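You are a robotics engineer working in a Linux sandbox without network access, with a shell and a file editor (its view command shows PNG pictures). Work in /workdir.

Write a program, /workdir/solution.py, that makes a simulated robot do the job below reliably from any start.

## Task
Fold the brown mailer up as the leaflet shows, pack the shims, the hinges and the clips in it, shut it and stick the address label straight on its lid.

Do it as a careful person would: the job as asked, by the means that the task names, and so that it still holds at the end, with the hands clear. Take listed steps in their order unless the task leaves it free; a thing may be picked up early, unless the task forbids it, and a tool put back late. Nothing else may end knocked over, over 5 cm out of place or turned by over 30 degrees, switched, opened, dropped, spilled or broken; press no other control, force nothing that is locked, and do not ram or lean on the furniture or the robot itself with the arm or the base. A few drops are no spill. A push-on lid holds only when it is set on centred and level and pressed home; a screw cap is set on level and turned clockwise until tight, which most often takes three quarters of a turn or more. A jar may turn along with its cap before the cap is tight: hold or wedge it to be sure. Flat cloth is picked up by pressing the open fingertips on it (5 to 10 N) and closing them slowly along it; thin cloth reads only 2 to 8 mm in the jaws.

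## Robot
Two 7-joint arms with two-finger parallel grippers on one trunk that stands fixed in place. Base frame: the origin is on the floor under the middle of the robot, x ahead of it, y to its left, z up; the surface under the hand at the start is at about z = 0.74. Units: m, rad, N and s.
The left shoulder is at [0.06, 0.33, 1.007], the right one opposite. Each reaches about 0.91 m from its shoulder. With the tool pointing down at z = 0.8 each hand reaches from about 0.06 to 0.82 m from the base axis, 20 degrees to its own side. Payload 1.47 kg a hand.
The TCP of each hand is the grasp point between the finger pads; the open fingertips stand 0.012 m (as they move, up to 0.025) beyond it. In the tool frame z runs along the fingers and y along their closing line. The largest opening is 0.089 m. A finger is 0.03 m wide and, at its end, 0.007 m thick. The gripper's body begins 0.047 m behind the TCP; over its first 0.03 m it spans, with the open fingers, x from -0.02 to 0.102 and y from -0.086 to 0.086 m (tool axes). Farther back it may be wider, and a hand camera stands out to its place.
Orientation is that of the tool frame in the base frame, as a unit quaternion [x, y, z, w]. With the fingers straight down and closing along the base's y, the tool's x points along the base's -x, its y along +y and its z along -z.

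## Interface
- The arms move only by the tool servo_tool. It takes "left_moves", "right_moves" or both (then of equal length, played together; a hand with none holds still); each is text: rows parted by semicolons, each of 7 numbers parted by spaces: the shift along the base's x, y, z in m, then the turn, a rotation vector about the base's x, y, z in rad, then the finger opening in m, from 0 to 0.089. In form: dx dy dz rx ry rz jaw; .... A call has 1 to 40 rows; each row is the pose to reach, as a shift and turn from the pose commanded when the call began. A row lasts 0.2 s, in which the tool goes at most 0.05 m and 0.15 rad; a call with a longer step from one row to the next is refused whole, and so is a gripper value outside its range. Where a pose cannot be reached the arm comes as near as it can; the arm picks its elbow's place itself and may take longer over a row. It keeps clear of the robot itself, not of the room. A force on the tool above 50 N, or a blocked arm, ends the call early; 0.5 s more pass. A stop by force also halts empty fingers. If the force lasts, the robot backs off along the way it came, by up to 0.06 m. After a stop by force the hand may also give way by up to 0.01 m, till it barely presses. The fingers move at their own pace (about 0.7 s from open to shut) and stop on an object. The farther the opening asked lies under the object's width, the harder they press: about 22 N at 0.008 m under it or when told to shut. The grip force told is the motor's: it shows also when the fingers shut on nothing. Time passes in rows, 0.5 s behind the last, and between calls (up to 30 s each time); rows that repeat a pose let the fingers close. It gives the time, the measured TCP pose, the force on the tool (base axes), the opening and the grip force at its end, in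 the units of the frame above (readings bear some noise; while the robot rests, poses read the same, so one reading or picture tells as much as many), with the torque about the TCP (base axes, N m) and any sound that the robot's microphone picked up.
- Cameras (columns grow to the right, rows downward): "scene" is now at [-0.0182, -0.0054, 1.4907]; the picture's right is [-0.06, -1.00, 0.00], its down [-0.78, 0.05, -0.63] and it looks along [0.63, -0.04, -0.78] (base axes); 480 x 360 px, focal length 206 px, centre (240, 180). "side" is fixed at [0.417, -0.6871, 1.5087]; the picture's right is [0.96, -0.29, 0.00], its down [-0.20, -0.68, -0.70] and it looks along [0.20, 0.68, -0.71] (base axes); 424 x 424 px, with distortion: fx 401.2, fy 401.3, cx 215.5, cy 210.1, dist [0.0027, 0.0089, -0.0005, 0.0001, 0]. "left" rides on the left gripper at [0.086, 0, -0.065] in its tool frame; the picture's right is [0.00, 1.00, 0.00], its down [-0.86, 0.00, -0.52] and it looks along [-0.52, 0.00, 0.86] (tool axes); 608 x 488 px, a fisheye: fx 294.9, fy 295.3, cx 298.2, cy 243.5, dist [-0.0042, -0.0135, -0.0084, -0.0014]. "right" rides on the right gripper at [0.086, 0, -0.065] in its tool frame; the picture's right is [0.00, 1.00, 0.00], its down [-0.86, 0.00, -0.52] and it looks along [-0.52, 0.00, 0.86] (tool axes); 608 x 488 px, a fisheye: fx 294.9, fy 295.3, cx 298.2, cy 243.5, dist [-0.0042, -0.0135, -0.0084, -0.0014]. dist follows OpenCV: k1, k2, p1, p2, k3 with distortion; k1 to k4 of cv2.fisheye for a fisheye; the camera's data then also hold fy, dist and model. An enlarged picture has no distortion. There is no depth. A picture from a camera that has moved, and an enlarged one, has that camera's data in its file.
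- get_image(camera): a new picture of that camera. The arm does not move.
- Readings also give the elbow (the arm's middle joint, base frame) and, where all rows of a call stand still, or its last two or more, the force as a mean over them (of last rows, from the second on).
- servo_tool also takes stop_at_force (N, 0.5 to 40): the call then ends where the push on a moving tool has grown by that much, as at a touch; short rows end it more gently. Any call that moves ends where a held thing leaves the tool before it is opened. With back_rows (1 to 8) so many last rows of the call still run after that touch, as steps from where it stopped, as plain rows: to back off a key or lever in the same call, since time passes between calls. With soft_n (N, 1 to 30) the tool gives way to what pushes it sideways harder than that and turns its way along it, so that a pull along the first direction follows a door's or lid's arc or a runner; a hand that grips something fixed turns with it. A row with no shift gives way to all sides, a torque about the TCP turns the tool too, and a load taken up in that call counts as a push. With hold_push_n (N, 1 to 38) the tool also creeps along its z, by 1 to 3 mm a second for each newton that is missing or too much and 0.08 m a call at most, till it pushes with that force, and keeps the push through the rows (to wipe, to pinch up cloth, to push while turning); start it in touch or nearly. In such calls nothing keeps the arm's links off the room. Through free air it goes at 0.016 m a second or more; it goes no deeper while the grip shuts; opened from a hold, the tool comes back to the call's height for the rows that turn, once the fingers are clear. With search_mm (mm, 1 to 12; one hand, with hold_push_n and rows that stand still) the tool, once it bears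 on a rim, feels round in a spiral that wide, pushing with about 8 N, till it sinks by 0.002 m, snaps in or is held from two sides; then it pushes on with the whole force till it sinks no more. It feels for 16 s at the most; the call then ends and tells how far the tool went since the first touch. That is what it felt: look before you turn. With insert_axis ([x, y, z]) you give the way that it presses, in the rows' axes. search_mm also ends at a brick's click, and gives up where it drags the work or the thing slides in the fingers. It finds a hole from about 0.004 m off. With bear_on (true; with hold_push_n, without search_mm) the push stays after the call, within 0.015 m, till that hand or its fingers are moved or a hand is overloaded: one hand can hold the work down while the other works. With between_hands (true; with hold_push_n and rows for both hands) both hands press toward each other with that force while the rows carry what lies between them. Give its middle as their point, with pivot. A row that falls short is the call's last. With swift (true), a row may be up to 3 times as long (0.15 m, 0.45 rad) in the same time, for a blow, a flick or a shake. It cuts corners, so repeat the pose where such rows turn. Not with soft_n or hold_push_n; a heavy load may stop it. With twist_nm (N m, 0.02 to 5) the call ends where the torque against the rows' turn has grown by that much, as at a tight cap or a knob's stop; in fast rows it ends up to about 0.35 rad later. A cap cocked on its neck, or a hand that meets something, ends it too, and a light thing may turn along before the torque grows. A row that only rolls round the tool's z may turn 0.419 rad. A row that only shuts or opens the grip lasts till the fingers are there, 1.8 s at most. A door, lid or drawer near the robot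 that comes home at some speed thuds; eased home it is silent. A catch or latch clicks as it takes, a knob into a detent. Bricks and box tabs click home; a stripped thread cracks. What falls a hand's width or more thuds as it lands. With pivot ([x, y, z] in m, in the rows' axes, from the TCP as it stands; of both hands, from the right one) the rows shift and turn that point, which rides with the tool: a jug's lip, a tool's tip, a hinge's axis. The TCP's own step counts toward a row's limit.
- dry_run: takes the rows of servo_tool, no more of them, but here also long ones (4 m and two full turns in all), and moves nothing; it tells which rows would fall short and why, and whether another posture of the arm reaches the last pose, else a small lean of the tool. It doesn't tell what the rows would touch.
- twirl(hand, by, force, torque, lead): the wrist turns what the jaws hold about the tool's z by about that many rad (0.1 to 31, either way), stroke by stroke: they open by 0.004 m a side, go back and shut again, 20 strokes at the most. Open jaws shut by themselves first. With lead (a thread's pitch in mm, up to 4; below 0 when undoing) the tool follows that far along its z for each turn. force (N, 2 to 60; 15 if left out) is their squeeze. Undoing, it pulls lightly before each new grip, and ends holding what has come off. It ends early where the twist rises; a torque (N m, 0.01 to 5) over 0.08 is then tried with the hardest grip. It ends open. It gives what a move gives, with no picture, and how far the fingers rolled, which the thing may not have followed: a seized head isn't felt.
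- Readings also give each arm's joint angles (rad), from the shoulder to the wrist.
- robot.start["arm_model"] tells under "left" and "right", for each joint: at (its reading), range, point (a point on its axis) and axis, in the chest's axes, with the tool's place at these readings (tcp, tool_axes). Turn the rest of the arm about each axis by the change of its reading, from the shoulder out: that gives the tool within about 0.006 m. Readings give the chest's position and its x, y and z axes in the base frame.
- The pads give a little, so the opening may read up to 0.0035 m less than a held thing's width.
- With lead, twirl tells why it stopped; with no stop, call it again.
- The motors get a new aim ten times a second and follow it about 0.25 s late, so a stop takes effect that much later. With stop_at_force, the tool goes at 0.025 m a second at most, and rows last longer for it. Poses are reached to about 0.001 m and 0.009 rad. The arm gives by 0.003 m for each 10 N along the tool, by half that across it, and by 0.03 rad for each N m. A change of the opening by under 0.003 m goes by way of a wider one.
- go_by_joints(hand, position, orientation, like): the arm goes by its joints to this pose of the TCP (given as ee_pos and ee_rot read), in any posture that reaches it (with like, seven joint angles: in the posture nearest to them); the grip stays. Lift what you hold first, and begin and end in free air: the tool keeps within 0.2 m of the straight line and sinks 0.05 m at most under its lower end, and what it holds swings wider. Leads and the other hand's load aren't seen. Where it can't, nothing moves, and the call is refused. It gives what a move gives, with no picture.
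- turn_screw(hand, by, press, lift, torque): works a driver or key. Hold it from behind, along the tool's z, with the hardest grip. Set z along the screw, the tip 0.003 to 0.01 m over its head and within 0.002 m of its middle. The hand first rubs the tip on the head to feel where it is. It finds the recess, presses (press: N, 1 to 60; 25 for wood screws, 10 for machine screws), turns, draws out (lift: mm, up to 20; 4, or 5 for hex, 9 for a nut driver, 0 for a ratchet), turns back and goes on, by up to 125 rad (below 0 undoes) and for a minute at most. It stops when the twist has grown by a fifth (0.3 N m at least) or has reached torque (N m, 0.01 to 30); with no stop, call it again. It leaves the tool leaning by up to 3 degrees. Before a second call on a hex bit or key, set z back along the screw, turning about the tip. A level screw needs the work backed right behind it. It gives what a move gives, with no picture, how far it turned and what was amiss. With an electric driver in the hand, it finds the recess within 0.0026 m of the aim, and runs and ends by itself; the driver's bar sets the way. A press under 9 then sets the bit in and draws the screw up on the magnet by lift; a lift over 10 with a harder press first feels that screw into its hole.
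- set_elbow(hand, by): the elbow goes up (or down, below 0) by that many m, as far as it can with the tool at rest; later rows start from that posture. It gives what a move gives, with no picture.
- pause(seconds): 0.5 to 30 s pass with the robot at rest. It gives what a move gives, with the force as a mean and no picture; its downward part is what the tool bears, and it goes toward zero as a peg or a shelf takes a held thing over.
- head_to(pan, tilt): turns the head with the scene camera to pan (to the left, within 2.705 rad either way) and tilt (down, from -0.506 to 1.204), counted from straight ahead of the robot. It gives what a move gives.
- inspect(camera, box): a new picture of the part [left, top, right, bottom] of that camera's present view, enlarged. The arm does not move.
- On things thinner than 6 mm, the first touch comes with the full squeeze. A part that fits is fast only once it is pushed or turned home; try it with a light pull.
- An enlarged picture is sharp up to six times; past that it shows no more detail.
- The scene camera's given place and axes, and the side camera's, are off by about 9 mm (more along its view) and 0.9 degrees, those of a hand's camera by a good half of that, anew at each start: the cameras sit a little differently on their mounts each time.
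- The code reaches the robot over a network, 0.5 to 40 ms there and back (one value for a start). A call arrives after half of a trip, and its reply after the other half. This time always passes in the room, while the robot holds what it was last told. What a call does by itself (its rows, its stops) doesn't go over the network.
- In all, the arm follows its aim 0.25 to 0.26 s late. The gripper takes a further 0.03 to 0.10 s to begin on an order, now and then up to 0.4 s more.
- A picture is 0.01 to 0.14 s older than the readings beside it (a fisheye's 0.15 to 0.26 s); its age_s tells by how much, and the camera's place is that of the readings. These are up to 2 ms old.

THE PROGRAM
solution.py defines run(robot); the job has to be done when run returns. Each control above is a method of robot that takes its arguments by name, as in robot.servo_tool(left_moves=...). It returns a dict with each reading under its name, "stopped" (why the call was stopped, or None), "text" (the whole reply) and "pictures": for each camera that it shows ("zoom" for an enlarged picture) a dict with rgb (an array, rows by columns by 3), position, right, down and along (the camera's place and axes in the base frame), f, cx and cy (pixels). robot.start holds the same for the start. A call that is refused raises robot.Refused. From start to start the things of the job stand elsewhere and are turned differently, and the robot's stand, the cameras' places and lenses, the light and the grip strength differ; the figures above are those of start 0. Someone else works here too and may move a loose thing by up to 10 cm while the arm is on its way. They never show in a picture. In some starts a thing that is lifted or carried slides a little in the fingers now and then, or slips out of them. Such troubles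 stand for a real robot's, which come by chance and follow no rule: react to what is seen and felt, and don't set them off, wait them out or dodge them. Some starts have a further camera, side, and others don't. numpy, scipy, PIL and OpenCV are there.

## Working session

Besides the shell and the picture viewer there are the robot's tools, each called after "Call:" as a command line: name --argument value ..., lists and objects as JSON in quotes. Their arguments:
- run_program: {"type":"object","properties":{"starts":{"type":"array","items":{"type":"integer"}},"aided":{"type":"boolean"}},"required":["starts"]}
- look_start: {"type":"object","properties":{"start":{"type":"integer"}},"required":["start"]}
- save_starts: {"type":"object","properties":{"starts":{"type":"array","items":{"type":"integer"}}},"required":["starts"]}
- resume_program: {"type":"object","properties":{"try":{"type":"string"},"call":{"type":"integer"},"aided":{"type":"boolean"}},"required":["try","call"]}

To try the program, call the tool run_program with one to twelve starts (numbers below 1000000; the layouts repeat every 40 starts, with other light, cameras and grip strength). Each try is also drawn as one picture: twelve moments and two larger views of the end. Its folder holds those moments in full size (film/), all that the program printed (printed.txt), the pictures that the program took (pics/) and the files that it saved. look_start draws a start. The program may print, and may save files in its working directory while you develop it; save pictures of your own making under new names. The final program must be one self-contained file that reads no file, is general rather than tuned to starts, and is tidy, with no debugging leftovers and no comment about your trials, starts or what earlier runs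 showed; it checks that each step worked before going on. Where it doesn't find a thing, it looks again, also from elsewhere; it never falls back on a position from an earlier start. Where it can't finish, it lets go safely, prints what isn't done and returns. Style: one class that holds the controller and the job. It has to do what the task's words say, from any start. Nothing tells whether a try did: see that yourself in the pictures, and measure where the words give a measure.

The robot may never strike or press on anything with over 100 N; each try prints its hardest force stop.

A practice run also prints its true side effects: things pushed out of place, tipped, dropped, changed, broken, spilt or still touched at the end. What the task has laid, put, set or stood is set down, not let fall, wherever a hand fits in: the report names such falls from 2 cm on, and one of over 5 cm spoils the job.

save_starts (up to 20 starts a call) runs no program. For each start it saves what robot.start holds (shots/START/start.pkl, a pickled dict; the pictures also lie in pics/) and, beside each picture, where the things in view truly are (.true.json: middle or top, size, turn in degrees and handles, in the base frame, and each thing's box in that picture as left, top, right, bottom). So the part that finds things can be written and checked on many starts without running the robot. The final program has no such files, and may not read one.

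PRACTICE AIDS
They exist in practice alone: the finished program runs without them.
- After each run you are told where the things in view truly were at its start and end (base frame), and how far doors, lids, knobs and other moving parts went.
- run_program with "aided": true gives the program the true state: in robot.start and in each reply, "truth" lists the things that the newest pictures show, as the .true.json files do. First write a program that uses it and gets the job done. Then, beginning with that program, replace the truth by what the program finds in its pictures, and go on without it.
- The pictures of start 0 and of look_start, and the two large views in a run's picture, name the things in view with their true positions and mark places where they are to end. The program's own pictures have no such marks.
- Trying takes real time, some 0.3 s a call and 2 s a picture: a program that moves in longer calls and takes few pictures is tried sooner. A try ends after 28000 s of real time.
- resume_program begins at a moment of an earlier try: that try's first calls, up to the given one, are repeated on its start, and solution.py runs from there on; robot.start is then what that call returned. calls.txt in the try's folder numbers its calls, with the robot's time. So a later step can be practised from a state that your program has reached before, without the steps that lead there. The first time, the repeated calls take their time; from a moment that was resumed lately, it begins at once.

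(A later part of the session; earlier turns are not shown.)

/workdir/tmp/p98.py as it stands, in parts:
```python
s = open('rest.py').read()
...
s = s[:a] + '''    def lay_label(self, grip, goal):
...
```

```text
truly, at the end (base frame, m): brown mailer middle [0.574, 0.043, 0.741], turned -80.0 degrees; shims middle [0.577, 0.041, 0.751], turned 100.0 degrees; brown mailer inside top [0.578, 0.044, 0.743], turned -80.0 degrees; hinges middle [0.577, 0.043, 0.767], turned 100.0 degrees; clips middle [0.575, 0.042, 0.783], turned -80.0 degrees; address label middle [0.582, 0.022, 0.813], turned -80.0 degrees; brown mailer left wall top middle [0.557, 0.137, 0.814], turned to 89.6 degrees (shut 90.0, open 0.0); brown mailer left outer wall middle [0.556, 0.14, 0.778], turned to 89.6 degrees (shut 90.0, open 0.0); brown mailer left lid wing middle [0.561, 0.13, 0.785], turned to 89.2 degrees (shut 90.0, open 0.0); brown mailer left inner wall middle [0.558, 0.133, 0.778], turned to 89.8 degrees (shut 90.0, open 0.0); brown mailer left front ear middle [0.526, 0.131, 0.776], turned to 89.5 degrees (shut 90.0, open 0.0); brown mailer left back ear middle [0.587, 0.142, 0.776], turned to 89.5 degrees (shut 90.0, open 0.0); brown mailer lid middle [0.575, 0.043, 0.811], turned to 92.1 degrees (shut 90.0, open 0.0); brown mailer back wall middle [0.628, 0.053, 0.778], turned to 90.3 degrees (shut 90.0, open 0.0); brown mailer tuck flap middle [0.522, 0.034, 0.776], turned to 87.4 degrees (shut 90.0, open 0.0); brown mailer front wall middle [0.519, 0.033, 0.777], turned to 89.2 degrees (shut 90.0, open 0.0)
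truly, parts that move: brown mailer right outer wall turns from 90 (shut) to 0 (open) degrees: -0 at the start, -0 to 90.3 on the way, 89.6 at the end; brown mailer right wall top turns from 90 (shut) to 0 (open) degrees: 0 at the start, -0.6 to 99.2 on the way, 86.2 at the end; brown mailer right back ear turns from 90 (shut) to 0 (open) degrees: 0 at the start, -24.5 to 166 on the way, 89.5 at the end; brown mailer right inner wall turns from 90 (shut) to 0 (open) degrees: 0 at the start, -0.4 to 109.6 on the way, 93.3 at the end; brown mailer right front ear turns from 90 (shut) to 0 (open) degrees: -0 at the start, -28.9 to 172 on the way, 89.5 at the end; brown mailer back wall turns from 90 (shut) to 0 (open) degrees: -0 at the start, -0 to 148.8 on the way, 90.3 at the end; brown mailer front wall turns from 90 (shut) to 0 (open) degrees: -0 at the start, -0 to 150.5 on the way, 89.2 at the end; brown mailer right lid wing turns from 90 (shut) to 0 (open) degrees: 0 at the start, 0 to 172 on the way, 89.2 at the end
The mailer is folded, packed, shut and labelled.

start 151: the program ran to its end; ended at 640 s after 424 calls; force stops 0; side effects: none; picture: runs/112_start151/film.png
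truly, at the start (base frame, m): brown mailer middle [0.504, 0.055, 0.741], turned -89.0 degrees; shims middle [0.717, 0.381, 0.748], turned 3.0 degrees; brown mailer inside top [0.508, 0.055, 0.743], turned -89.0 degrees; hinges middle [0.722, 0.263, 0.748], turned -23.0 degrees; clips middle [0.521, 0.446, 0.748], turned -92.0 degrees; address label middle [0.675, -0.265, 0.815], turned -98.0 degrees; brown mailer right front ear middle [0.415, -0.066, 0.741], turned to -0.0 degrees (shut 90.0, open 0.0); brown mailer right outer wall middle [0.506, -0.079, 0.741], turned to -0.0 degrees (shut 90.0, open 0.0); brown mailer right wall top middle [0.506, -0.119, 0.741], turned to 0.0 degrees (shut 90.0, open 0.0); brown mailer right inner wall middle [0.507, -0.157, 0.741], turned to 0.0 degrees (shut 90.0, open 0.0); brown mailer front wall middle [0.413, 0.054, 0.741], turned to -0.0 degrees (shut 90.0, open 0.0); brown mailer right back ear middle [0.596, -0.063, 0.741], turned to 0.0 degrees (shut 90.0, open 0.0); brown mailer back wall middle [0.596, 0.056, 0.741], turned to -0.0 degrees (shut 90.0, open 0.0); brown mailer left front ear middle [0.412, 0.174, 0.741], turned to -0.0 degrees (shut 90.0, open 0.0); brown mailer left inner wall middle [0.501, 0.268, 0.741], turned to 0.0 degrees (shut 90.0, open 0.0); brown mailer right lid wing middle [0.686, -0.056, 0.741], turned to 0.0 degrees (shut 90.0, open 0.0)
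truly, at the end (base frame, m): brown mailer middle [0.57, 0.101, 0.741], turned -74.0 degrees; shims middle [0.575, 0.099, 0.751], turned -74.0 degrees; brown mailer inside top [0.573, 0.103, 0.743], turned -74.0 degrees; hinges middle [0.572, 0.102, 0.767], turned -74.0 degrees; clips middle [0.573, 0.101, 0.783], turned -74.0 degrees; address label middle [0.577, 0.082, 0.813], turned -73.0 degrees; brown mailer left wall top middle [0.543, 0.193, 0.814], turned to 89.7 degrees (shut 90.0, open 0.0); brown mailer left outer wall middle [0.542, 0.196, 0.778], turned to 89.6 degrees (shut 90.0, open 0.0); brown mailer left lid wing middle [0.548, 0.186, 0.785], turned to 89.2 degrees (shut 90.0, open 0.0); brown mailer left inner wall middle [0.544, 0.189, 0.778], turned to 89.8 degrees (shut 90.0, open 0.0); brown mailer left back ear middle [0.572, 0.201, 0.776], turned to 89.5 degrees (shut 90.0, open 0.0); brown mailer left front ear middle [0.513, 0.184, 0.776], turned to 89.5 degrees (shut 90.0, open 0.0); brown mailer lid middle [0.571, 0.102, 0.811], turned to 92.2 degrees (shut 90.0, open 0.0); brown mailer back wall middle [0.623, 0.117, 0.778], turned to 90.3 degrees (shut 90.0, open 0.0); brown mailer tuck flap middle [0.519, 0.087, 0.776], turned to 87.4 degrees (shut 90.0, open 0.0); brown mailer front wall middle [0.516, 0.086, 0.777], turned to 89.2 degrees (shut 90.0, open 0.0)
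truly, parts that move: brown mailer right front ear turns from 90 (shut) to 0 (open) degrees: -0 at the start, -29.1 to 171.3 on the way, 89.5 at the end; brown mailer right outer wall turns from 90 (shut) to 0 (open) degrees: -0 at the start, -0.2 to 90.3 on the way, 89.6 at the end; brown mailer right wall top turns from 90 (shut) to 0 (open) degrees: 0 at the start, -0.6 to 98.4 on the way, 89.7 at the end; brown mailer right inner wall turns from 90 (shut) to 0 (open) degrees: 0 at the start, -0.6 to 110.8 on the way, 89.7 at the end; brown mailer front wall turns from 90 (shut) to 0 (open) degrees: -0 at the start, -0.1 to 151.1 on the way, 89.2 at the end; brown mailer right back ear turns from 90 (shut) to 0 (open) degrees: 0 at the start, -23.6 to 164.9 on the way, 89.5 at the end; brown mailer back wall turns from 90 (shut) to 0 (open) degrees: -0 at the start, -0 to 148.4 on the way, 90.3 at the end; brown mailer left front ear turns from 90 (shut) to 0 (open) degrees: -0 at the start, -12.8 to 170.6 on the way, 89.5 at the end
The mailer is folded, packed, shut and labelled.

start 156: the program ran to its end; ended at 662 s after 448 calls; force stops 0; side effects: none; picture: runs/112_start156/film.png
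truly, at the start (base frame, m): brown mailer middle [0.441, 0.02, 0.741], turned -103.0 degrees; shims middle [0.489, 0.313, 0.748], turned -7.0 degrees; brown mailer inside top [0.445, 0.019, 0.743], turned -103.0 degrees; hinges middle [0.722, 0.201, 0.748], turned -65.0 degrees; clips middle [0.654, 0.324, 0.748], turned -158.0 degrees; address label middle [0.592, -0.443, 0.815], turned -118.0 degrees; brown mailer right wall top middle [0.403, -0.15, 0.741], turned to 0.0 degrees (shut 90.0, open 0.0); brown mailer right outer wall middle [0.411, -0.111, 0.741], turned to -0.0 degrees (shut 90.0, open 0.0); brown mailer right inner wall middle [0.394, -0.187, 0.741], turned to 0.0 degrees (shut 90.0, open 0.0); brown mailer right back ear middle [0.503, -0.117, 0.741], turned to 0.0 degrees (shut 90.0, open 0.0); brown mailer left front ear middle [0.38, 0.156, 0.741], turned to -0.0 degrees (shut 90.0, open 0.0); brown mailer right front ear middle [0.327, -0.077, 0.741], turned to -0.0 degrees (shut 90.0, open 0.0); brown mailer left inner wall middle [0.488, 0.227, 0.741], turned to 0.0 degrees (shut 90.0, open 0.0); brown mailer left wall top middle [0.479, 0.189, 0.741], turned to 0.0 degrees (shut 90.0, open 0.0); brown mailer left outer wall middle [0.471, 0.151, 0.741], turned to -0.0 degrees (shut 90.0, open 0.0); brown mailer right lid wing middle [0.593, -0.131, 0.741], turned to 0.0 degrees (shut 90.0, open 0.0)
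truly, at the end (base frame, m): brown mailer middle [0.573, -0.006, 0.741], turned -96.0 degrees; shims middle [0.575, -0.006, 0.751], turned -96.0 degrees; brown mailer inside top [0.577, -0.006, 0.743], turned -96.0 degrees; hinges middle [0.577, -0.008, 0.767], turned -96.0 degrees; clips middle [0.577, -0.01, 0.783], turned 84.0 degrees; address label middle [0.573, -0.027, 0.813], turned -96.0 degrees; brown mailer left wall top middle [0.583, 0.089, 0.814], turned to 89.1 degrees (shut 90.0, open 0.0); brown mailer left outer wall middle [0.583, 0.093, 0.778], turned to 89.6 degrees (shut 90.0, open 0.0); brown mailer left lid wing middle [0.584, 0.081, 0.785], turned to 89.2 degrees (shut 90.0, open 0.0); brown mailer left inner wall middle [0.582, 0.085, 0.778], turned to 90.3 degrees (shut 90.0, open 0.0); brown mailer left front ear middle [0.55, 0.092, 0.778], turned to 89.5 degrees (shut 90.0, open 0.0); brown mailer left back ear middle [0.613, 0.086, 0.776], turned to 89.5 degrees (shut 90.0, open 0.0); brown mailer lid middle [0.574, -0.006, 0.811], turned to 91.8 degrees (shut 90.0, open 0.0); brown mailer back wall middle [0.628, -0.011, 0.778], turned to 90.6 degrees (shut 90.0, open 0.0); brown mailer tuck flap middle [0.521, 0.0, 0.776], turned to 87.7 degrees (shut 90.0, open 0.0); brown mailer front wall middle [0.515, 0.0, 0.777], turned to 86.2 degrees (shut 90.0, open 0.0)
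truly, parts that move: brown mailer right wall top turns from 90 (shut) to 0 (open) degrees: 0 at the start, -0.5 to 91 on the way, 88.6 at the end; brown mailer right outer wall turns from 90 (shut) to 0 (open) degrees: -0 at the start, -0.1 to 90.4 on the way, 89.6 at the end; brown mailer right inner wall turns from 90 (shut) to 0 (open) degrees: 0 at the start, -0.6 to 110.4 on the way, 90.9 at the end; brown mailer right back ear turns from 90 (shut) to 0 (open) degrees: 0 at the start, -22.2 to 167 on the way, 89.5 at the end; brown mailer left front ear turns from 90 (shut) to 0 (open) degrees: -0 at the start, -6.2 to 163.9 on the way, 89.5 at the end; brown mailer right front ear turns from 90 (shut) to 0 (open) degrees: -0 at the start, -16 to 172 on the way, 89.5 at the end; brown mailer left inner wall turns from 90 (shut) to 0 (open) degrees: 0 at the start, -0.3 to 109.6 on the way, 90.3 at the end; brown mailer left wall top turns from 90 (shut) to 0 (open) degrees: 0 at the start, -0.5 to 98.1 on the way, 89.1 at the end
The mailer is folded, packed, shut and labelled.

start 157: the program ran to its end; ended at 753 s after 493 calls; force stops 0; side effects: none; picture: runs/112_start157/film.png
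truly, at the start (base frame, m): brown mailer middle [0.639, -0.15, 0.741], turned 111.0 degrees; shims middle [0.577, 0.176, 0.748], turned 180.0 degrees; brown mailer inside top [0.635, -0.151, 0.743], turned 111.0 degrees; hinges middle [0.831, 0.102, 0.748], turned 123.0 degrees; clips middle [0.7, 0.248, 0.748], turned -95.0 degrees; address label middle [0.505, -0.478, 0.815], turned -93.0 degrees; brown mailer lid middle [0.469, -0.214, 0.741], turned to -0.0 degrees (shut 90.0, open 0.0); brown mailer back wall middle [0.553, -0.182, 0.741], turned to -0.0 degrees (shut 90.0, open 0.0); brown mailer right lid wing middle [0.43, -0.107, 0.741], turned to 0.0 degrees (shut 90.0, open 0.0); brown mailer tuck flap middle [0.388, -0.244, 0.741], turned to -0.0 degrees (shut 90.0, open 0.0); brown mailer right back ear middle [0.513, -0.069, 0.741], turned to 0.0 degrees (shut 90.0, open 0.0); brown mailer left lid wing middle [0.51, -0.32, 0.741], turned to 0.0 degrees (shut 90.0, open 0.0); brown mailer left back ear middle [0.597, -0.293, 0.741], turned to 0.0 degrees (shut 90.0, open 0.0); brown mailer right outer wall middle [0.592, -0.024, 0.741], turned to -0.0 degrees (shut 90.0, open 0.0); brown mailer right wall top middle [0.578, 0.013, 0.741], turned to 0.0 degrees (shut 90.0, open 0.0); brown mailer left outer wall middle [0.686, -0.276, 0.741], turned to -0.0 degrees (shut 90.0, open 0.0)
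truly, at the end (base frame, m): brown mailer middle [0.572, -0.004, 0.741], turned -96.0 degrees; brown mailer inside top [0.576, -0.004, 0.743], turned -96.0 degrees; hinges middle [0.576, -0.006, 0.767], turned 84.0 degrees; clips middle [0.575, -0.008, 0.783], turned -96.0 degrees; address label middle [0.573, -0.026, 0.813], turned -95.0 degrees; brown mailer left wall top middle [0.582, 0.091, 0.814], turned to 88.9 degrees (shut 90.0, open 0.0); brown mailer left outer wall middle [0.583, 0.094, 0.778], turned to 89.6 degrees (shut 90.0, open 0.0); brown mailer left lid wing middle [0.584, 0.083, 0.785], turned to 89.2 degrees (shut 90.0, open 0.0); brown mailer left inner wall middle [0.582, 0.087, 0.778], turned to 90.5 degrees (shut 90.0, open 0.0); brown mailer left front ear middle [0.55, 0.094, 0.777], turned to 89.5 degrees (shut 90.0, open 0.0); brown mailer left back ear middle [0.613, 0.088, 0.776], turned to 89.5 degrees (shut 90.0, open 0.0); brown mailer lid middle [0.574, -0.004, 0.811], turned to 92.1 degrees (shut 90.0, open 0.0); brown mailer back wall middle [0.627, -0.009, 0.778], turned to 90.3 degrees (shut 90.0, open 0.0); brown mailer tuck flap middle [0.52, 0.002, 0.776], turned to 87.4 degrees (shut 90.0, open 0.0); brown mailer front wall middle [0.515, 0.002, 0.777], turned to 86.9 degrees (shut 90.0, open 0.0); label feeder middle [0.553, -0.481, 0.777], turned -93.0 degrees
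truly, parts that move: brown mailer lid turns from 90 (shut) to 0 (open) degrees: -0 at the start, -76.2 to 92.1 on the way, 92.1 at the end; brown mailer back wall turns from 90 (shut) to 0 (open) degrees: -0 at the start, -0 to 148 on the way, 90.3 at the end; brown mailer right lid wing turns from 90 (shut) to 0 (open) degrees: 0 at the start, 0 to 172 on the way, 91.8 at the end; brown mailer tuck flap turns from 90 (shut) to 0 (open) degrees: -0 at the start, -0.2 to 118.7 on the way, 87.4 at the end; brown mailer right back ear turns from 90 (shut) to 0 (open) degrees: 0 at the start, -22.5 to 163.1 on the way, 89.5 at the end; brown mailer left lid wing turns from 90 (shut) to 0 (open) degrees: 0 at the start, -2.3 to 172 on the way, 89.2 at the end; brown mailer left back ear turns from 90 (shut) to 0 (open) degrees: 0 at the start, -22.5 to 163.1 on the way, 89.5 at the end; brown mailer right outer wall turns from 90 (shut) to 0 (open) degrees: -0 at the start, -0.3 to 90.3 on the way, 89.6 at the end
The mailer is folded, packed, shut and labelled.

start 163: the program ran to its end; ended at 631 s after 439 calls; force stops 1, the hardest at 50 N; side effects: none; picture: runs/112_start163/film.png
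truly, at the start (base frame, m): brown mailer middle [0.559, 0.029, 0.741], turned -80.0 degrees; shims middle [0.611, 0.321, 0.748], turned -8.0 degrees; brown mailer inside top [0.563, 0.03, 0.743], turned -80.0 degrees; hinges middle [0.791, 0.336, 0.748], turned -179.0 degrees; clips middle [0.714, 0.448, 0.748], turned -28.0 degrees; address label middle [0.493, -0.356, 0.815], turned -121.0 degrees; brown mailer left inner wall middle [0.523, 0.239, 0.741], turned to 0.0 degrees (shut 90.0, open 0.0); brown mailer left wall top middle [0.53, 0.201, 0.741], turned to 0.0 degrees (shut 90.0, open 0.0); brown mailer left front ear middle [0.45, 0.132, 0.741], turned to -0.0 degrees (shut 90.0, open 0.0); brown mailer left outer wall middle [0.536, 0.162, 0.741], turned to -0.0 degrees (shut 90.0, open 0.0); brown mailer right front ear middle [0.49, -0.104, 0.741], turned to -0.0 degrees (shut 90.0, open 0.0); brown mailer left back ear middle [0.628, 0.162, 0.741], turned to 0.0 degrees (shut 90.0, open 0.0); brown mailer front wall middle [0.469, 0.014, 0.741], turned to 0.0 degrees (shut 90.0, open 0.0); brown mailer right outer wall middle [0.582, -0.103, 0.741], turned to -0.0 degrees (shut 90.0, open 0.0); brown mailer right wall top middle [0.588, -0.142, 0.741], turned to 0.0 degrees (shut 90.0, open 0.0); brown mailer left lid wing middle [0.718, 0.172, 0.741], turned to 0.0 degrees (shut 90.0, open 0.0)
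truly, at the end (base frame, m): brown mailer middle [0.571, 0.052, 0.741], turned -78.0 degrees; shims middle [0.574, 0.05, 0.751], turned -79.0 degrees; hinges middle [0.574, 0.052, 0.767], turned 101.0 degrees; clips middle [0.573, 0.053, 0.783], turned -79.0 degrees; address label middle [0.579, 0.03, 0.813], turned -78.0 degrees; brown mailer left wall top middle [0.552, 0.145, 0.814], turned to 87.8 degrees (shut 90.0, open 0.0); brown mailer left outer wall middle [0.551, 0.148, 0.778], turned to 89.6 degrees (shut 90.0, open 0.0); brown mailer left lid wing middle [0.556, 0.138, 0.785], turned to 89.2 degrees (shut 90.0, open 0.0); brown mailer left inner wall middle [0.552, 0.141, 0.778], turned to 91.6 degrees (shut 90.0, open 0.0); brown mailer left back ear middle [0.582, 0.151, 0.776], turned to 89.5 degrees (shut 90.0, open 0.0); brown mailer left front ear middle [0.521, 0.138, 0.776], turned to 89.5 degrees (shut 90.0, open 0.0); brown mailer lid middle [0.572, 0.052, 0.811], turned to 92.3 degrees (shut 90.0, open 0.0); brown mailer back wall middle [0.625, 0.063, 0.778], turned to 90.2 degrees (shut 90.0, open 0.0); brown mailer tuck flap middle [0.519, 0.041, 0.776], turned to 87.3 degrees (shut 90.0, open 0.0); brown mailer front wall middle [0.516, 0.04, 0.777], turned to 89.2 degrees (shut 90.0, open 0.0); brown mailer right wall top middle [0.59, -0.042, 0.814], turned to 89.5 degrees (shut 90.0, open 0.0)
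truly, parts that move: brown mailer left inner wall turns from 90 (shut) to 0 (open) degrees: 0 at the start, 0 to 108.9 on the way, 91.6 at the end; brown mailer left wall top turns from 90 (shut) to 0 (open) degrees: 0 at the start, -0.4 to 97.8 on the way, 87.8 at the end; brown mailer left front ear turns from 90 (shut) to 0 (open) degrees: -0 at the start, -17.9 to 168.3 on the way, 89.5 at the end; brown mailer left outer wall turns from 90 (shut) to 0 (open) degrees: -0 at the start, -0 to 90.3 on the way, 89.6 at the end; brown mailer right front ear turns from 90 (shut) to 0 (open) degrees: -0 at the start, -37.9 to 164.9 on the way, 89.5 at the end; brown mailer left back ear turns from 90 (shut) to 0 (open) degrees: 0 at the start, -12.8 to 170.9 on the way, 89.5 at the end; brown mailer front wall turns from 90 (shut) to 0 (open) degrees: 0 at the start, -0.3 to 152.9 on the way, 89.2 at the end; brown mailer right outer wall turns from 90 (shut) to 0 (open) degrees: -0 at the start, -0.2 to 90.3 on the way, 89.6 at the end
The mailer is folded, packed, shut and labelled.

start 170: the program ran to its end; ended at 630 s after 414 calls; force stops 0; side effects: none; picture: runs/112_start170/film.png
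truly, at the start (base frame, m): brown mailer middle [0.524, -0.039, 0.741], turned -94.0 degrees; shims middle [0.746, 0.29, 0.748], turned -176.0 degrees; brown mailer inside top [0.528, -0.04, 0.743], turned -94.0 degrees; hinges middle [0.728, 0.181, 0.748], turned 8.0 degrees; clips middle [0.586, 0.325, 0.748], turned 40.0 degrees; address label middle [0.673, -0.361, 0.815], turned -105.0 degrees; brown mailer right front ear middle [0.427, -0.153, 0.741], turned to -0.0 degrees (shut 90.0, open 0.0); brown mailer right outer wall middle [0.516, -0.173, 0.741], turned to -0.0 degrees (shut 90.0, open 0.0); brown mailer front wall middle [0.433, -0.033, 0.741], turned to -0.0 degrees (shut 90.0, open 0.0); brown mailer right wall top middle [0.513, -0.213, 0.741], turned to 0.0 degrees (shut 90.0, open 0.0); brown mailer right inner wall middle [0.51, -0.251, 0.741], turned to 0.0 degrees (shut 90.0, open 0.0); brown mailer left front ear middle [0.442, 0.086, 0.741], turned to -0.0 degrees (shut 90.0, open 0.0); brown mailer left inner wall middle [0.538, 0.173, 0.741], turned to 0.0 degrees (shut 90.0, open 0.0); brown mailer left wall top middle [0.536, 0.134, 0.741], turned to 0.0 degrees (shut 90.0, open 0.0); brown mailer right back ear middle [0.606, -0.165, 0.741], turned to 0.0 degrees (shut 90.0, open 0.0); brown mailer back wall middle [0.616, -0.045, 0.741], turned to -0.0 degrees (shut 90.0, open 0.0)
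truly, at the end (base frame, m): brown mailer middle [0.573, 0.015, 0.741], turned -94.0 degrees; shims middle [0.576, 0.013, 0.751], turned 86.0 degrees; brown mailer inside top [0.577, 0.015, 0.743], turned -94.0 degrees; hinges middle [0.577, 0.015, 0.767], turned -94.0 degrees; clips middle [0.578, 0.016, 0.783], turned -95.0 degrees; address label middle [0.573, -0.008, 0.813], turned -95.0 degrees; brown mailer left wall top middle [0.58, 0.11, 0.814], turned to 89.6 degrees (shut 90.0, open 0.0); brown mailer left outer wall middle [0.58, 0.113, 0.778], turned to 89.6 degrees (shut 90.0, open 0.0); brown mailer left lid wing middle [0.582, 0.102, 0.785], turned to 89.2 degrees (shut 90.0, open 0.0); brown mailer left inner wall middle [0.58, 0.106, 0.778], turned to 89.8 degrees (shut 90.0, open 0.0); brown mailer left front ear middle [0.549, 0.112, 0.776], turned to 89.5 degrees (shut 90.0, open 0.0); brown mailer left back ear middle [0.61, 0.108, 0.776], turned to 89.5 degrees (shut 90.0, open 0.0); brown mailer lid middle [0.574, 0.015, 0.811], turned to 92.2 degrees (shut 90.0, open 0.0); brown mailer back wall middle [0.628, 0.011, 0.778], turned to 90.2 degrees (shut 90.0, open 0.0); brown mailer tuck flap middle [0.52, 0.019, 0.776], turned to 87.3 degrees (shut 90.0, open 0.0); brown mailer front wall middle [0.517, 0.019, 0.777], turned to 89.2 degrees (shut 90.0, open 0.0)
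truly, parts that move: brown mailer right front ear turns from 90 (shut) to 0 (open) degrees: -0 at the start, -31.8 to 170 on the way, 89.5 at the end; brown mailer right outer wall turns from 90 (shut) to 0 (open) degrees: -0 at the start, -0 to 90.3 on the way, 89.6 at the end; brown mailer front wall turns from 90 (shut) to 0 (open) degrees: -0 at the start, -0.5 to 150.8 on the way, 89.2 at the end; brown mailer right wall top turns from 90 (shut) to 0 (open) degrees: 0 at the start, -0.5 to 98.3 on the way, 88.1 at the end; brown mailer right inner wall turns from 90 (shut) to 0 (open) degrees: 0 at the start, -0.5 to 106.3 on the way, 91.3 at the end; brown mailer left front ear turns from 90 (shut) to 0 (open) degrees: -0 at the start, -13.6 to 171.8 on the way, 89.5 at the end; brown mailer left inner wall turns from 90 (shut) to 0 (open) degrees: 0 at the start, -0.1 to 109.1 on the way, 89.8 at the end; brown mailer left wall top turns from 90 (shut) to 0 (open) degrees: 0 at the start, -0.4 to 97.9 on the way, 89.6 at the end
The mailer is folded, packed, shut and labelled.

start 187: the program ran to its end; ended at 693 s after 474 calls; force stops 0; side effects: none; picture: runs/112_start187/film.png
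truly, at the start (base frame, m): brown mailer middle [0.466, -0.085, 0.741], turned -62.0 degrees; shims middle [0.379, 0.271, 0.748], turned -113.0 degrees; brown mailer inside top [0.47, -0.083, 0.743], turned -62.0 degrees; hinges middle [0.497, 0.292, 0.748], turned 40.0 degrees; clips middle [0.706, 0.235, 0.748], turned 133.0 degrees; address label middle [0.426, -0.425, 0.815], turned -115.0 degrees; brown mailer right front ear middle [0.442, -0.232, 0.741], turned to -0.0 degrees (shut 90.0, open 0.0); brown mailer front wall middle [0.385, -0.127, 0.741], turned to 0.0 degrees (shut 90.0, open 0.0); brown mailer right outer wall middle [0.529, -0.204, 0.741], turned to -0.0 degrees (shut 90.0, open 0.0); brown mailer left inner wall middle [0.367, 0.103, 0.741], turned to 0.0 degrees (shut 90.0, open 0.0); brown mailer left wall top middle [0.385, 0.069, 0.741], turned to 0.0 degrees (shut 90.0, open 0.0); brown mailer right wall top middle [0.547, -0.238, 0.741], turned to 0.0 degrees (shut 90.0, open 0.0); brown mailer left back ear middle [0.49, 0.063, 0.741], turned to 0.0 degrees (shut 90.0, open 0.0); brown mailer left outer wall middle [0.403, 0.034, 0.741], turned to -0.0 degrees (shut 90.0, open 0.0); brown mailer right inner wall middle [0.565, -0.273, 0.741], turned to 0.0 degrees (shut 90.0, open 0.0); brown mailer left lid wing middle [0.573, 0.1, 0.741], turned to 0.0 degrees (shut 90.0, open 0.0)
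truly, at the end (base frame, m): brown mailer middle [0.573, -0.01, 0.741], turned -97.0 degrees; shims middle [0.576, -0.011, 0.751], turned -97.0 degrees; brown mailer inside top [0.577, -0.011, 0.743], turned -97.0 degrees; hinges middle [0.578, -0.011, 0.767], turned -97.0 degrees; clips middle [0.576, -0.012, 0.783], turned 83.0 degrees; address label middle [0.573, -0.034, 0.813], turned -96.0 degrees; brown mailer left wall top middle [0.584, 0.084, 0.813], turned to 90.7 degrees (shut 90.0, open 0.0); brown mailer left outer wall middle [0.585, 0.088, 0.778], turned to 89.6 degrees (shut 90.0, open 0.0); brown mailer left lid wing middle [0.586, 0.076, 0.785], turned to 89.2 degrees (shut 90.0, open 0.0); brown mailer left inner wall middle [0.584, 0.081, 0.778], turned to 88.7 degrees (shut 90.0, open 0.0); brown mailer left front ear middle [0.553, 0.088, 0.776], turned to 89.5 degrees (shut 90.0, open 0.0); brown mailer left back ear middle [0.615, 0.081, 0.776], turned to 89.5 degrees (shut 90.0, open 0.0); brown mailer lid middle [0.573, -0.01, 0.811], turned to 91.8 degrees (shut 90.0, open 0.0); brown mailer back wall middle [0.627, -0.017, 0.778], turned to 90.6 degrees (shut 90.0, open 0.0); brown mailer tuck flap middle [0.52, -0.004, 0.776], turned to 87.7 degrees (shut 90.0, open 0.0); brown mailer front wall middle [0.517, -0.003, 0.777], turned to 89.2 degrees (shut 90.0, open 0.0)
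truly, parts that move: brown mailer right front ear turns from 90 (shut) to 0 (open) degrees: -0 at the start, -34.4 to 169.7 on the way, 89.5 at the end; brown mailer front wall turns from 90 (shut) to 0 (open) degrees: 0 at the start, 0 to 151.7 on the way, 89.2 at the end; brown mailer right outer wall turns from 90 (shut) to 0 (open) degrees: -0 at the start, -0.2 to 90.3 on the way, 89.6 at the end; brown mailer left inner wall turns from 90 (shut) to 0 (open) degrees: 0 at the start, -0.1 to 109.9 on the way, 88.7 at the end; brown mailer left wall top turns from 90 (shut) to 0 (open) degrees: 0 at the start, -0.4 to 97.6 on the way, 90.7 at the end; brown mailer right wall top turns from 90 (shut) to 0 (open) degrees: 0 at the start, -0.4 to 98 on the way, 89.6 at the end; brown mailer left back ear turns from 90 (shut) to 0 (open) degrees: 0 at the start, -22.9 to 164.2 on the way, 89.5 at the end; brown mailer left outer wall turns from 90 (shut) to 0 (open) degrees: -0 at the start, -0 to 90.3 on the way, 89.6 at the end
The mailer is folded, packed, shut and labelled.
```

```bash
cd /workdir; cmp solution.py tidy_v3.py && echo same; sed -n '/the label$/,/def hold_down/p' solution.py | sed -n 1,110p; ls runs/112_start614/pics | grep png | tail -22 | tr '\n' ' '; tail -62 runs/112_start614/calls.txt | tr '\n' ';'
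```

```text
same
    # ------------------------------------------------------------ the label

    def label_grip(self, side, back, z, lean=75, shift=0):
        """The right hand at the label's free corner, coming from so many degrees right of its front."""
        return D(u=32 + shift + (back - 2) * sind(side), v=-20 - 12 * sind(side) ** 2 - back * cosd(side), z=z,
                 a=90 - side, lu=-lean * sind(side), lv=lean * cosd(side))

    def label_side(self, failed):
        """The side from which the arm can both take and lay the label, with its wrist well off the table's right end."""
        def reaches(thing, *ways):
            self.frame(self.at[thing])
            rows = [(*self.tool(R, a + (b - a) * t), 0) for a, b in self.legs(R, ways) for t in steps(0, 1, 0.15)[1:]]
            return 'short' not in self.robot.dry_run(right_moves=self.text(R, rows))['text']
        right = self.table.any(0).argmax() * CELL + GRID[0, 0, 1]
        sides, cost = np.arange(0, 91, 10), []
        for side in sides:
            grip = functools.partial(self.label_grip, side)
            fine = (side not in failed
                    and reaches('mailer', grip(0, 220, 0, 20), grip(0, 140, 75, 20), grip(0, 87, 65, 20), grip(35, 230, 20, 20))
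                    and reaches('label', grip(35, 150), grip(35, 90), grip(0, 77), grip(0, 230)))
            cost.append(400 * (not fine))
        wrists = placed(np.transpose([32 + 265 * sind(sides), -25 - 265 * cosd(sides)]), self.at['label'])
        cost = np.convolve(cost, (0.15, 1, 0.15), 'same') + 2 * np.maximum(right + 90 - wrists[:, 1], 0) + 0.3 * abs(sides - 30)
        return sides[cost.argmin()]

    def take_label(self):
        """Pinch the overhanging corner and roll it up: the label peels from that end. Returns the grip."""
        failed = []
        for _ in tries('I cannot get hold of the label', 8):
            place = self.at['label']
            self.frame(place)
            self.go({R: [D(u=0, v=0, z=170, a=0, lu=0, lv=0, w=89, ox=0, oy=0), D(z=130)]})
            if not self.spot('label', 'right', 0.5):
                self.find('label')
            elif apart(place, self.at['label']) < 10:
                side = self.label_side(failed)
                self.frame(self.at['label'])
                grip = functools.partial(self.label_grip, side)
                try:
                    self.go({R: [D(grip(35, 150), w=30), grip(35, 90)]})
                except RuntimeError:
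                    failed.append(side)
                    self.upright(R)
                    continue
                self.go({R: grip(0, 77.7)}, speed=15)
                self.go({R: D(w=0)}, rest=2)
                (p, rot), hinge = self.cmd[R], self.point(15, 0, 75.5)
                rolls = [turned(*-t * self.axes[:, 1]) for t in steps(3, 21, 3)]
                self.play({R: [(hinge + roll @ (p - hinge), roll @ rot, 0) for roll in rolls]})
                self.go({R: D(dz=8)}, speed=2)
                self.go({R: grip(0, 140)}, speed=15)
                self.upright(R)
                if not self.spot('label'):
                    return grip

    def lay_label(self, grip, goal):
        """Lower the held label onto the lid, drawing it back so that it doesn't buckle on its drooping far corner.
        Where the left camera doesn't show it flat and straight, lift it and lay it anew."""
        path = [D(grip(0, z, lean, 20 - 0.8 * ahead), v=grip(0, z)['v'] + 0.6 * ahead)
                for z, lean, ahead in ((140, 75, 13), (113, 75, 13), (100, 75, 7), (92, 70, 3), (87, 65, 0))]
        aim = self.at['mailer'] - (0, 0, 1)
        self.go({R: grip(0, 220, 0, 20), L: D(u=230, v=10, z=170, a=-90, lu=0, lv=0, w=0, ox=0, oy=0)})
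        for _ in tries('the label does not lie flat and straight'):
            self.frame(aim)
            self.go({R: path[0]})
            self.go({R: path[1:]}, speed=5, turn=3)
            self.go({L: D(u=70, z=160)})
            self.at['label'] = goal
            flat = self.spot('label', 'left', 0.35)
            turn = wrap(goal[2] - self.at['label'][2], -90, 180)
            if flat and abs(turn) < 3.5 and apart(self.at['label'], goal) < 14:
                break
            aim = np.array([*placed(aim[:2] - self.at['label'][:2], np.array([*goal[:2], turn])), aim[2] + turn])
            self.go({L: D(u=150)})
            self.go({R: path[-2::-1]}, speed=5, turn=3)

    def stick_label(self):
        """Lay the label a little right of the lid's middle, tack it with the left hand, then press it on all over."""
        self.push_out(R if self.at['mailer'][1] > 30 else L)
        grip = self.take_label()
        self.track('box')
        goal = np.array([*placed((20, 0), self.place), self.place[2]])
        self.lay_label(grip, goal)
        self.go({L: [D(u=100, v=10, z=170, a=0, lu=-25), D(u=10, v=3, z=100)]})
        self.go({L: D(z=70)}, speed=4)
        self.go({R: D(w=8)}, rest=2)
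        self.go({R: grip(30, 97, 60, 20)}, speed=4)
        self.go({L: D(z=100), R: grip(35, 130, 45, 20)})
        self.go({L: D(u=100, z=130, a=-90, lu=0), R: grip(35, 230, 20, 20)})
        self.upright(R)
        self.frame(self.at['mailer'])
        for v, u in itertools.product((0, 23, -23), (10, -5, -20, -35, -50)):
            top = 73.5 + 0.035 * v
            self.go({L: [D(u=u, v=v, z=top + 8), D(z=top + 1), D(self.deeper(L, u, v, 9), z=top - 9), {}, {},
                         D(u=u, v=v, z=top + 1), D(z=top + 8)]}, speed=15)
        self.go({L: D(u=-20, v=0, z=140, w=89)})
        seen = self.spot('label', 'left')
        self.go({L: D(u=250, z=220)})
        if not seen or apart(self.at['label'], goal) > 20:
            raise RuntimeError('the label is not straight on the lid')
        self.done('label')

    # ------------------------------------------------------------ the job

    def hold_down(self, h):
242_zoom.png 247_zoom.png 256_zoom.png 292_zoom.png 329_zoom.png 348_zoom.png 351_left.png 361_left.png 365_left.png 374_left.png 379_left.png 388_left.png 392_zoom.png 409_right.png 413_zoom.png 421_zoom.png 424_right.png 455_zoom.png 456_zoom.png 462_left.png 470_left.png 498_left.png 393 571.6 s dry_run;394 571.6 s dry_run;395 571.6 s dry_run;396 571.7 s dry_run;397 571.7 s dry_run;398 571.7 s dry_run;399 571.7 s dry_run;400 571.7 s dry_run;401 575.0 s servo_tool;402 576.2 s servo_tool;403 577.7 s servo_tool;404 579.6 s servo_tool;405 580.9 s servo_tool;406 582.2 s servo_tool;407 584.5 s servo_tool;408 588.7 s go_by_joints;409 590.9 s go_by_joints;410 590.9 s inspect;411 591.0 s inspect;412 594.9 s servo_tool;413 599.4 s servo_tool;414 602.5 s servo_tool;415 604.6 s servo_tool;416 605.6 s pause;417 605.6 s get_image;418 606.6 s servo_tool;419 609.8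 s servo_tool;420 611.1 s servo_tool;421 614.2 s servo_tool;422 615.3 s servo_tool;423 616.3 s pause;424 616.3 s get_image;425 619.5 s servo_tool;426 621.6 s servo_tool;427 622.8 s servo_tool;428 625.2 s servo_tool;429 627.1 s servo_tool;430 630.3 s servo_tool;431 632.0 s servo_tool;432 636.1 s go_by_joints;433 637.5 s go_by_joints;434 640.8 s servo_tool;435 642.9 s servo_tool;436 645.0 s servo_tool;437 647.1 s servo_tool;438 649.0 s servo_tool;439 651.7 s servo_tool;440 653.9 s servo_tool;441 656.0 s servo_tool;442 658.1 s servo_tool;443 660.2 s servo_tool;444 663.1 s servo_tool;445 665.1 s servo_tool;446 667.2 s servo_tool;447 669.3 s servo_tool;448 671.2 s servo_tool;449 672.3 s servo_tool;450 673.3 s pause;451 673.3 s get_image;452 675.3 s servo_tool;453 676.2 s servo_tool;454 677.2 s servo_tool;
```

View /workdir/runs/112_start614/film.png

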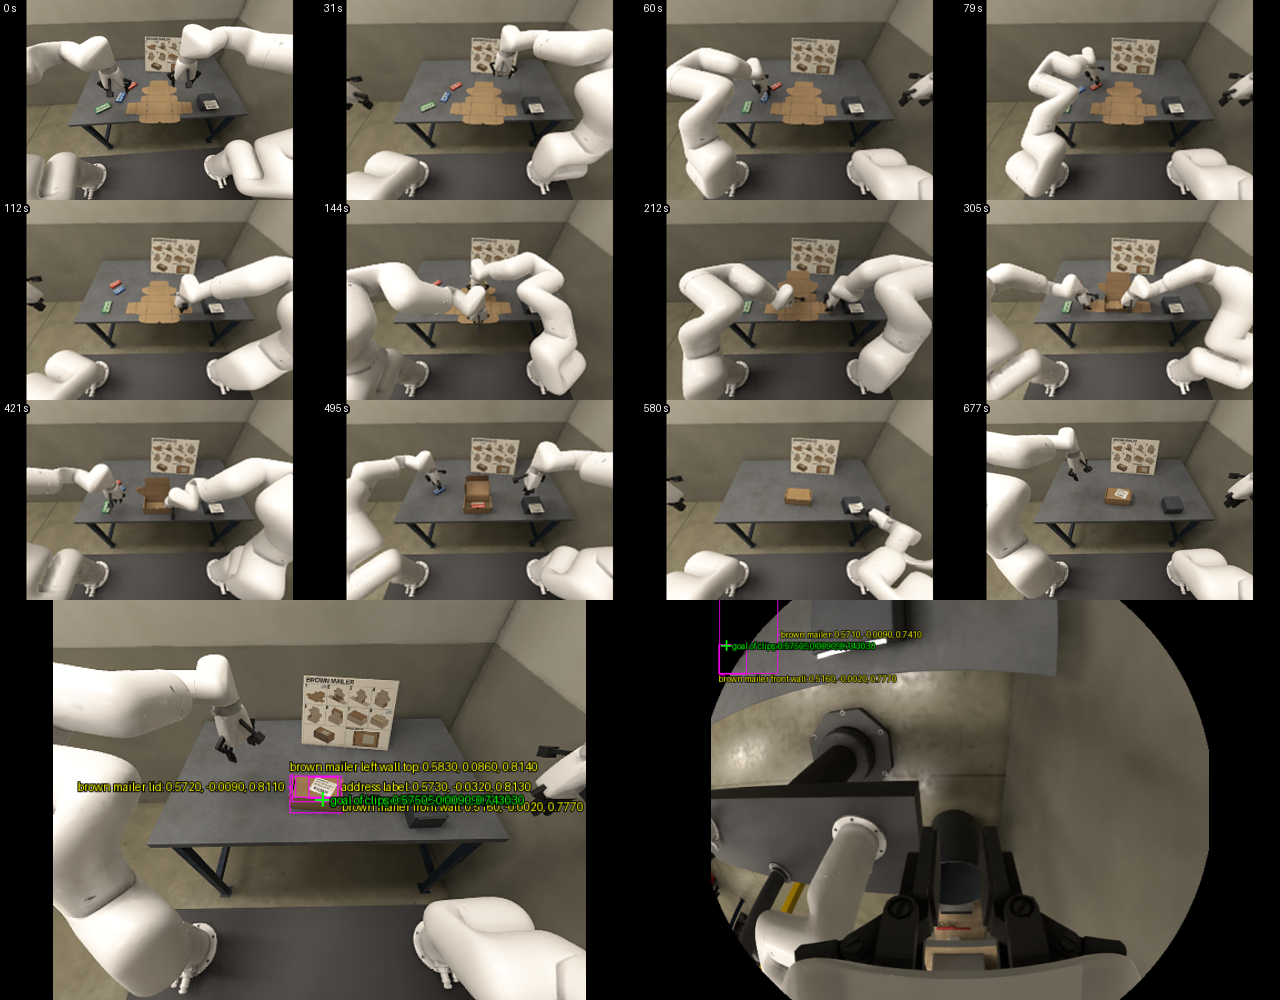

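```bash
cd /workdir; python3 -c "
from PIL import Image
import glob
fs=['runs/112_start614/pics/%s.png'%f for f in ('424_right','462_left','470_left','498_left')]
fs+=sorted(glob.glob('runs/112_start145/pics/*_left.png'))[-2:]
ims=[Image.open(f).resize((608,488)) for f in fs]
M=Image.new('RGB',(608*3,488*2))
for i,m in enumerate(ims): M.paste(m,((i%3)*608,(i//3)*488))
M.save('tmp/m614b.png')
"; sed -n '/def search/,/def calibrate/p' solution.py
```

```text
    def search(self, picture, thing, near=None):
        """The place at which the thing's outline best covers its colour, anywhere or within reach of a place."""
        n = int(np.linalg.norm(outline(thing), axis=1).max() / CELL) + 7
        z = SIZE[thing][3] - 3 * (thing in PACKETS)
        like = np.pad(self.from_above(picture, self.likeness(picture, thing), z, 0.4) - 0.4, n)
        tint = np.pad(self.from_above(picture, self.tint(picture, thing), z, 0), n)
        middle, reach = ((650, 0), (420, 850)) if near is None else (near[:2], 150)
        allowed = (abs(GRID - middle) < reach).all(-1)
        best = -np.inf, None
        for yaw in range(-180, 180 if thing == 'blank' else 0, 5):
            shape = drawn([placed(outline(thing), np.array([0, 0, yaw]))], (2 * n + 1,) * 2, -n * CELL)
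            score = cv2.matchTemplate(like, np.float32(2.0 * shape - grown(shape, 20)), cv2.TM_CCORR)
            if thing in PACKETS:
                score += cv2.matchTemplate(tint, np.float32(shape), cv2.TM_CCORR)
            score *= allowed
            if score.max() > best[0]:
                best = score.max(), np.array([*GRID[np.unravel_index(score.argmax(), score.shape)], yaw])
        return best[1]

    def rim(self, picture, thing, pose):
        """Points along the thing's silhouette, in its own frame, and the way that it runs at each."""
        flat, (low, high) = outline(thing), SIZE[thing][2:]
        if thing in OUTLINE:
            eye = pose[1].T @ (1000 * np.array(picture['position']) - pose[0])
            sides = [(a, b, low if (b - a) @ (eye[1] - a[1], a[0] - eye[0]) < 0 else high) for a, b in zip(flat, np.roll(flat, -1, 0))]
            sides = [(np.append(a, z), np.append(b, z)) for a, b, z in sides]
        else:
            corners = np.array([(*p, z) for p in flat for z in (low, high)])
            seen = (corners @ pose[1].T + pose[0] - 1000 * np.array(picture['position']))
            seen = seen @ np.array([picture['right'], picture['down'], picture['along']]).T
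            hull = corners[cv2.convexHull(np.float32(seen[:, :2] / seen[:, 2:]), clockwise=True, returnPoints=False)[:, 0]]
            sides = zip(hull, np.roll(hull, -1, 0))
        points = [(a + (b - a) * s / length, (b - a) / length) for a, b in sides for length in [np.linalg.norm(b - a)]
                  if length > 9 for s in steps(4, length - 4, 4)]
        return np.array([p for p in points if thing not in PART or PART[thing](*p[0][:2])]).transpose(1, 0, 2)

    def edges(self, picture, thing, pose, reach):
        """For points on the silhouette, the nearest edge within so many pixels: points, pixels, normals, share found."""
        points, ways = self.rim(picture, thing, pose)
        pixels, ahead = (self.project(picture, p @ pose[1].T + pose[0]) for p in (points, points + ways))
        normals = (ahead - pixels)[:, ::-1] * (-1, 1)
        normals /= np.linalg.norm(normals, axis=1, keepdims=True)
        shifts = np.arange(-reach - 3, reach + 3.1, 0.5)
        if thing not in picture:
            picture[thing] = self.likeness(picture, thing)
        line = sampled(picture[thing], pixels[:, None] + shifts[:, None] * normals[:, None])
        windows = np.lib.stride_tricks.sliding_window_view(line, 13, 1)
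        inner, outer = windows[..., :3].mean(-1), windows[..., -3:].mean(-1)
        step = np.nan_to_num(windows[..., :6].mean(-1) - windows[..., 7:].mean(-1), nan=-1)
        best = np.arange(len(points)), (step - 0.1 * abs(shifts[6:-6]) / reach).argmax(1)
        inner, outer, step = inner[best], outer[best], step[best]
        good = (step > 0.3) & (inner > 0.55) & (outer < 0.35)
        shift = shifts[6:-6][best[1]] + 6.5 * ((windows[best].mean(1) - outer) / np.maximum(inner - outer, 0.1) - 0.5) - 0.3
        return points[good], (pixels + shift[:, None] * normals)[good], normals[good], good.mean()

    def misses(self, picture, edges, pose):
        points, pixels, normals, _ = edges
        return ((self.project(picture, points @ pose[1].T + pose[0]) - pixels) * normals).sum(1)

    def fit(self, picture, thing, guess):
        """Move the guess until the silhouette lies on the picture's edges; also tells the share of it that does."""
        for pixels in (16, 8, 4, 2):
            edges = self.edges(picture, thing, standing(guess), pixels)
            guess = least_squares(lambda x: np.append(self.misses(picture, edges, standing(x)), 0.05 * (x - guess)),
                                  guess, loss='cauchy', f_scale=pixels / 3, x_scale='jac').x
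        return guess, edges[3]

    def calibrate(self, pictures, near):
```

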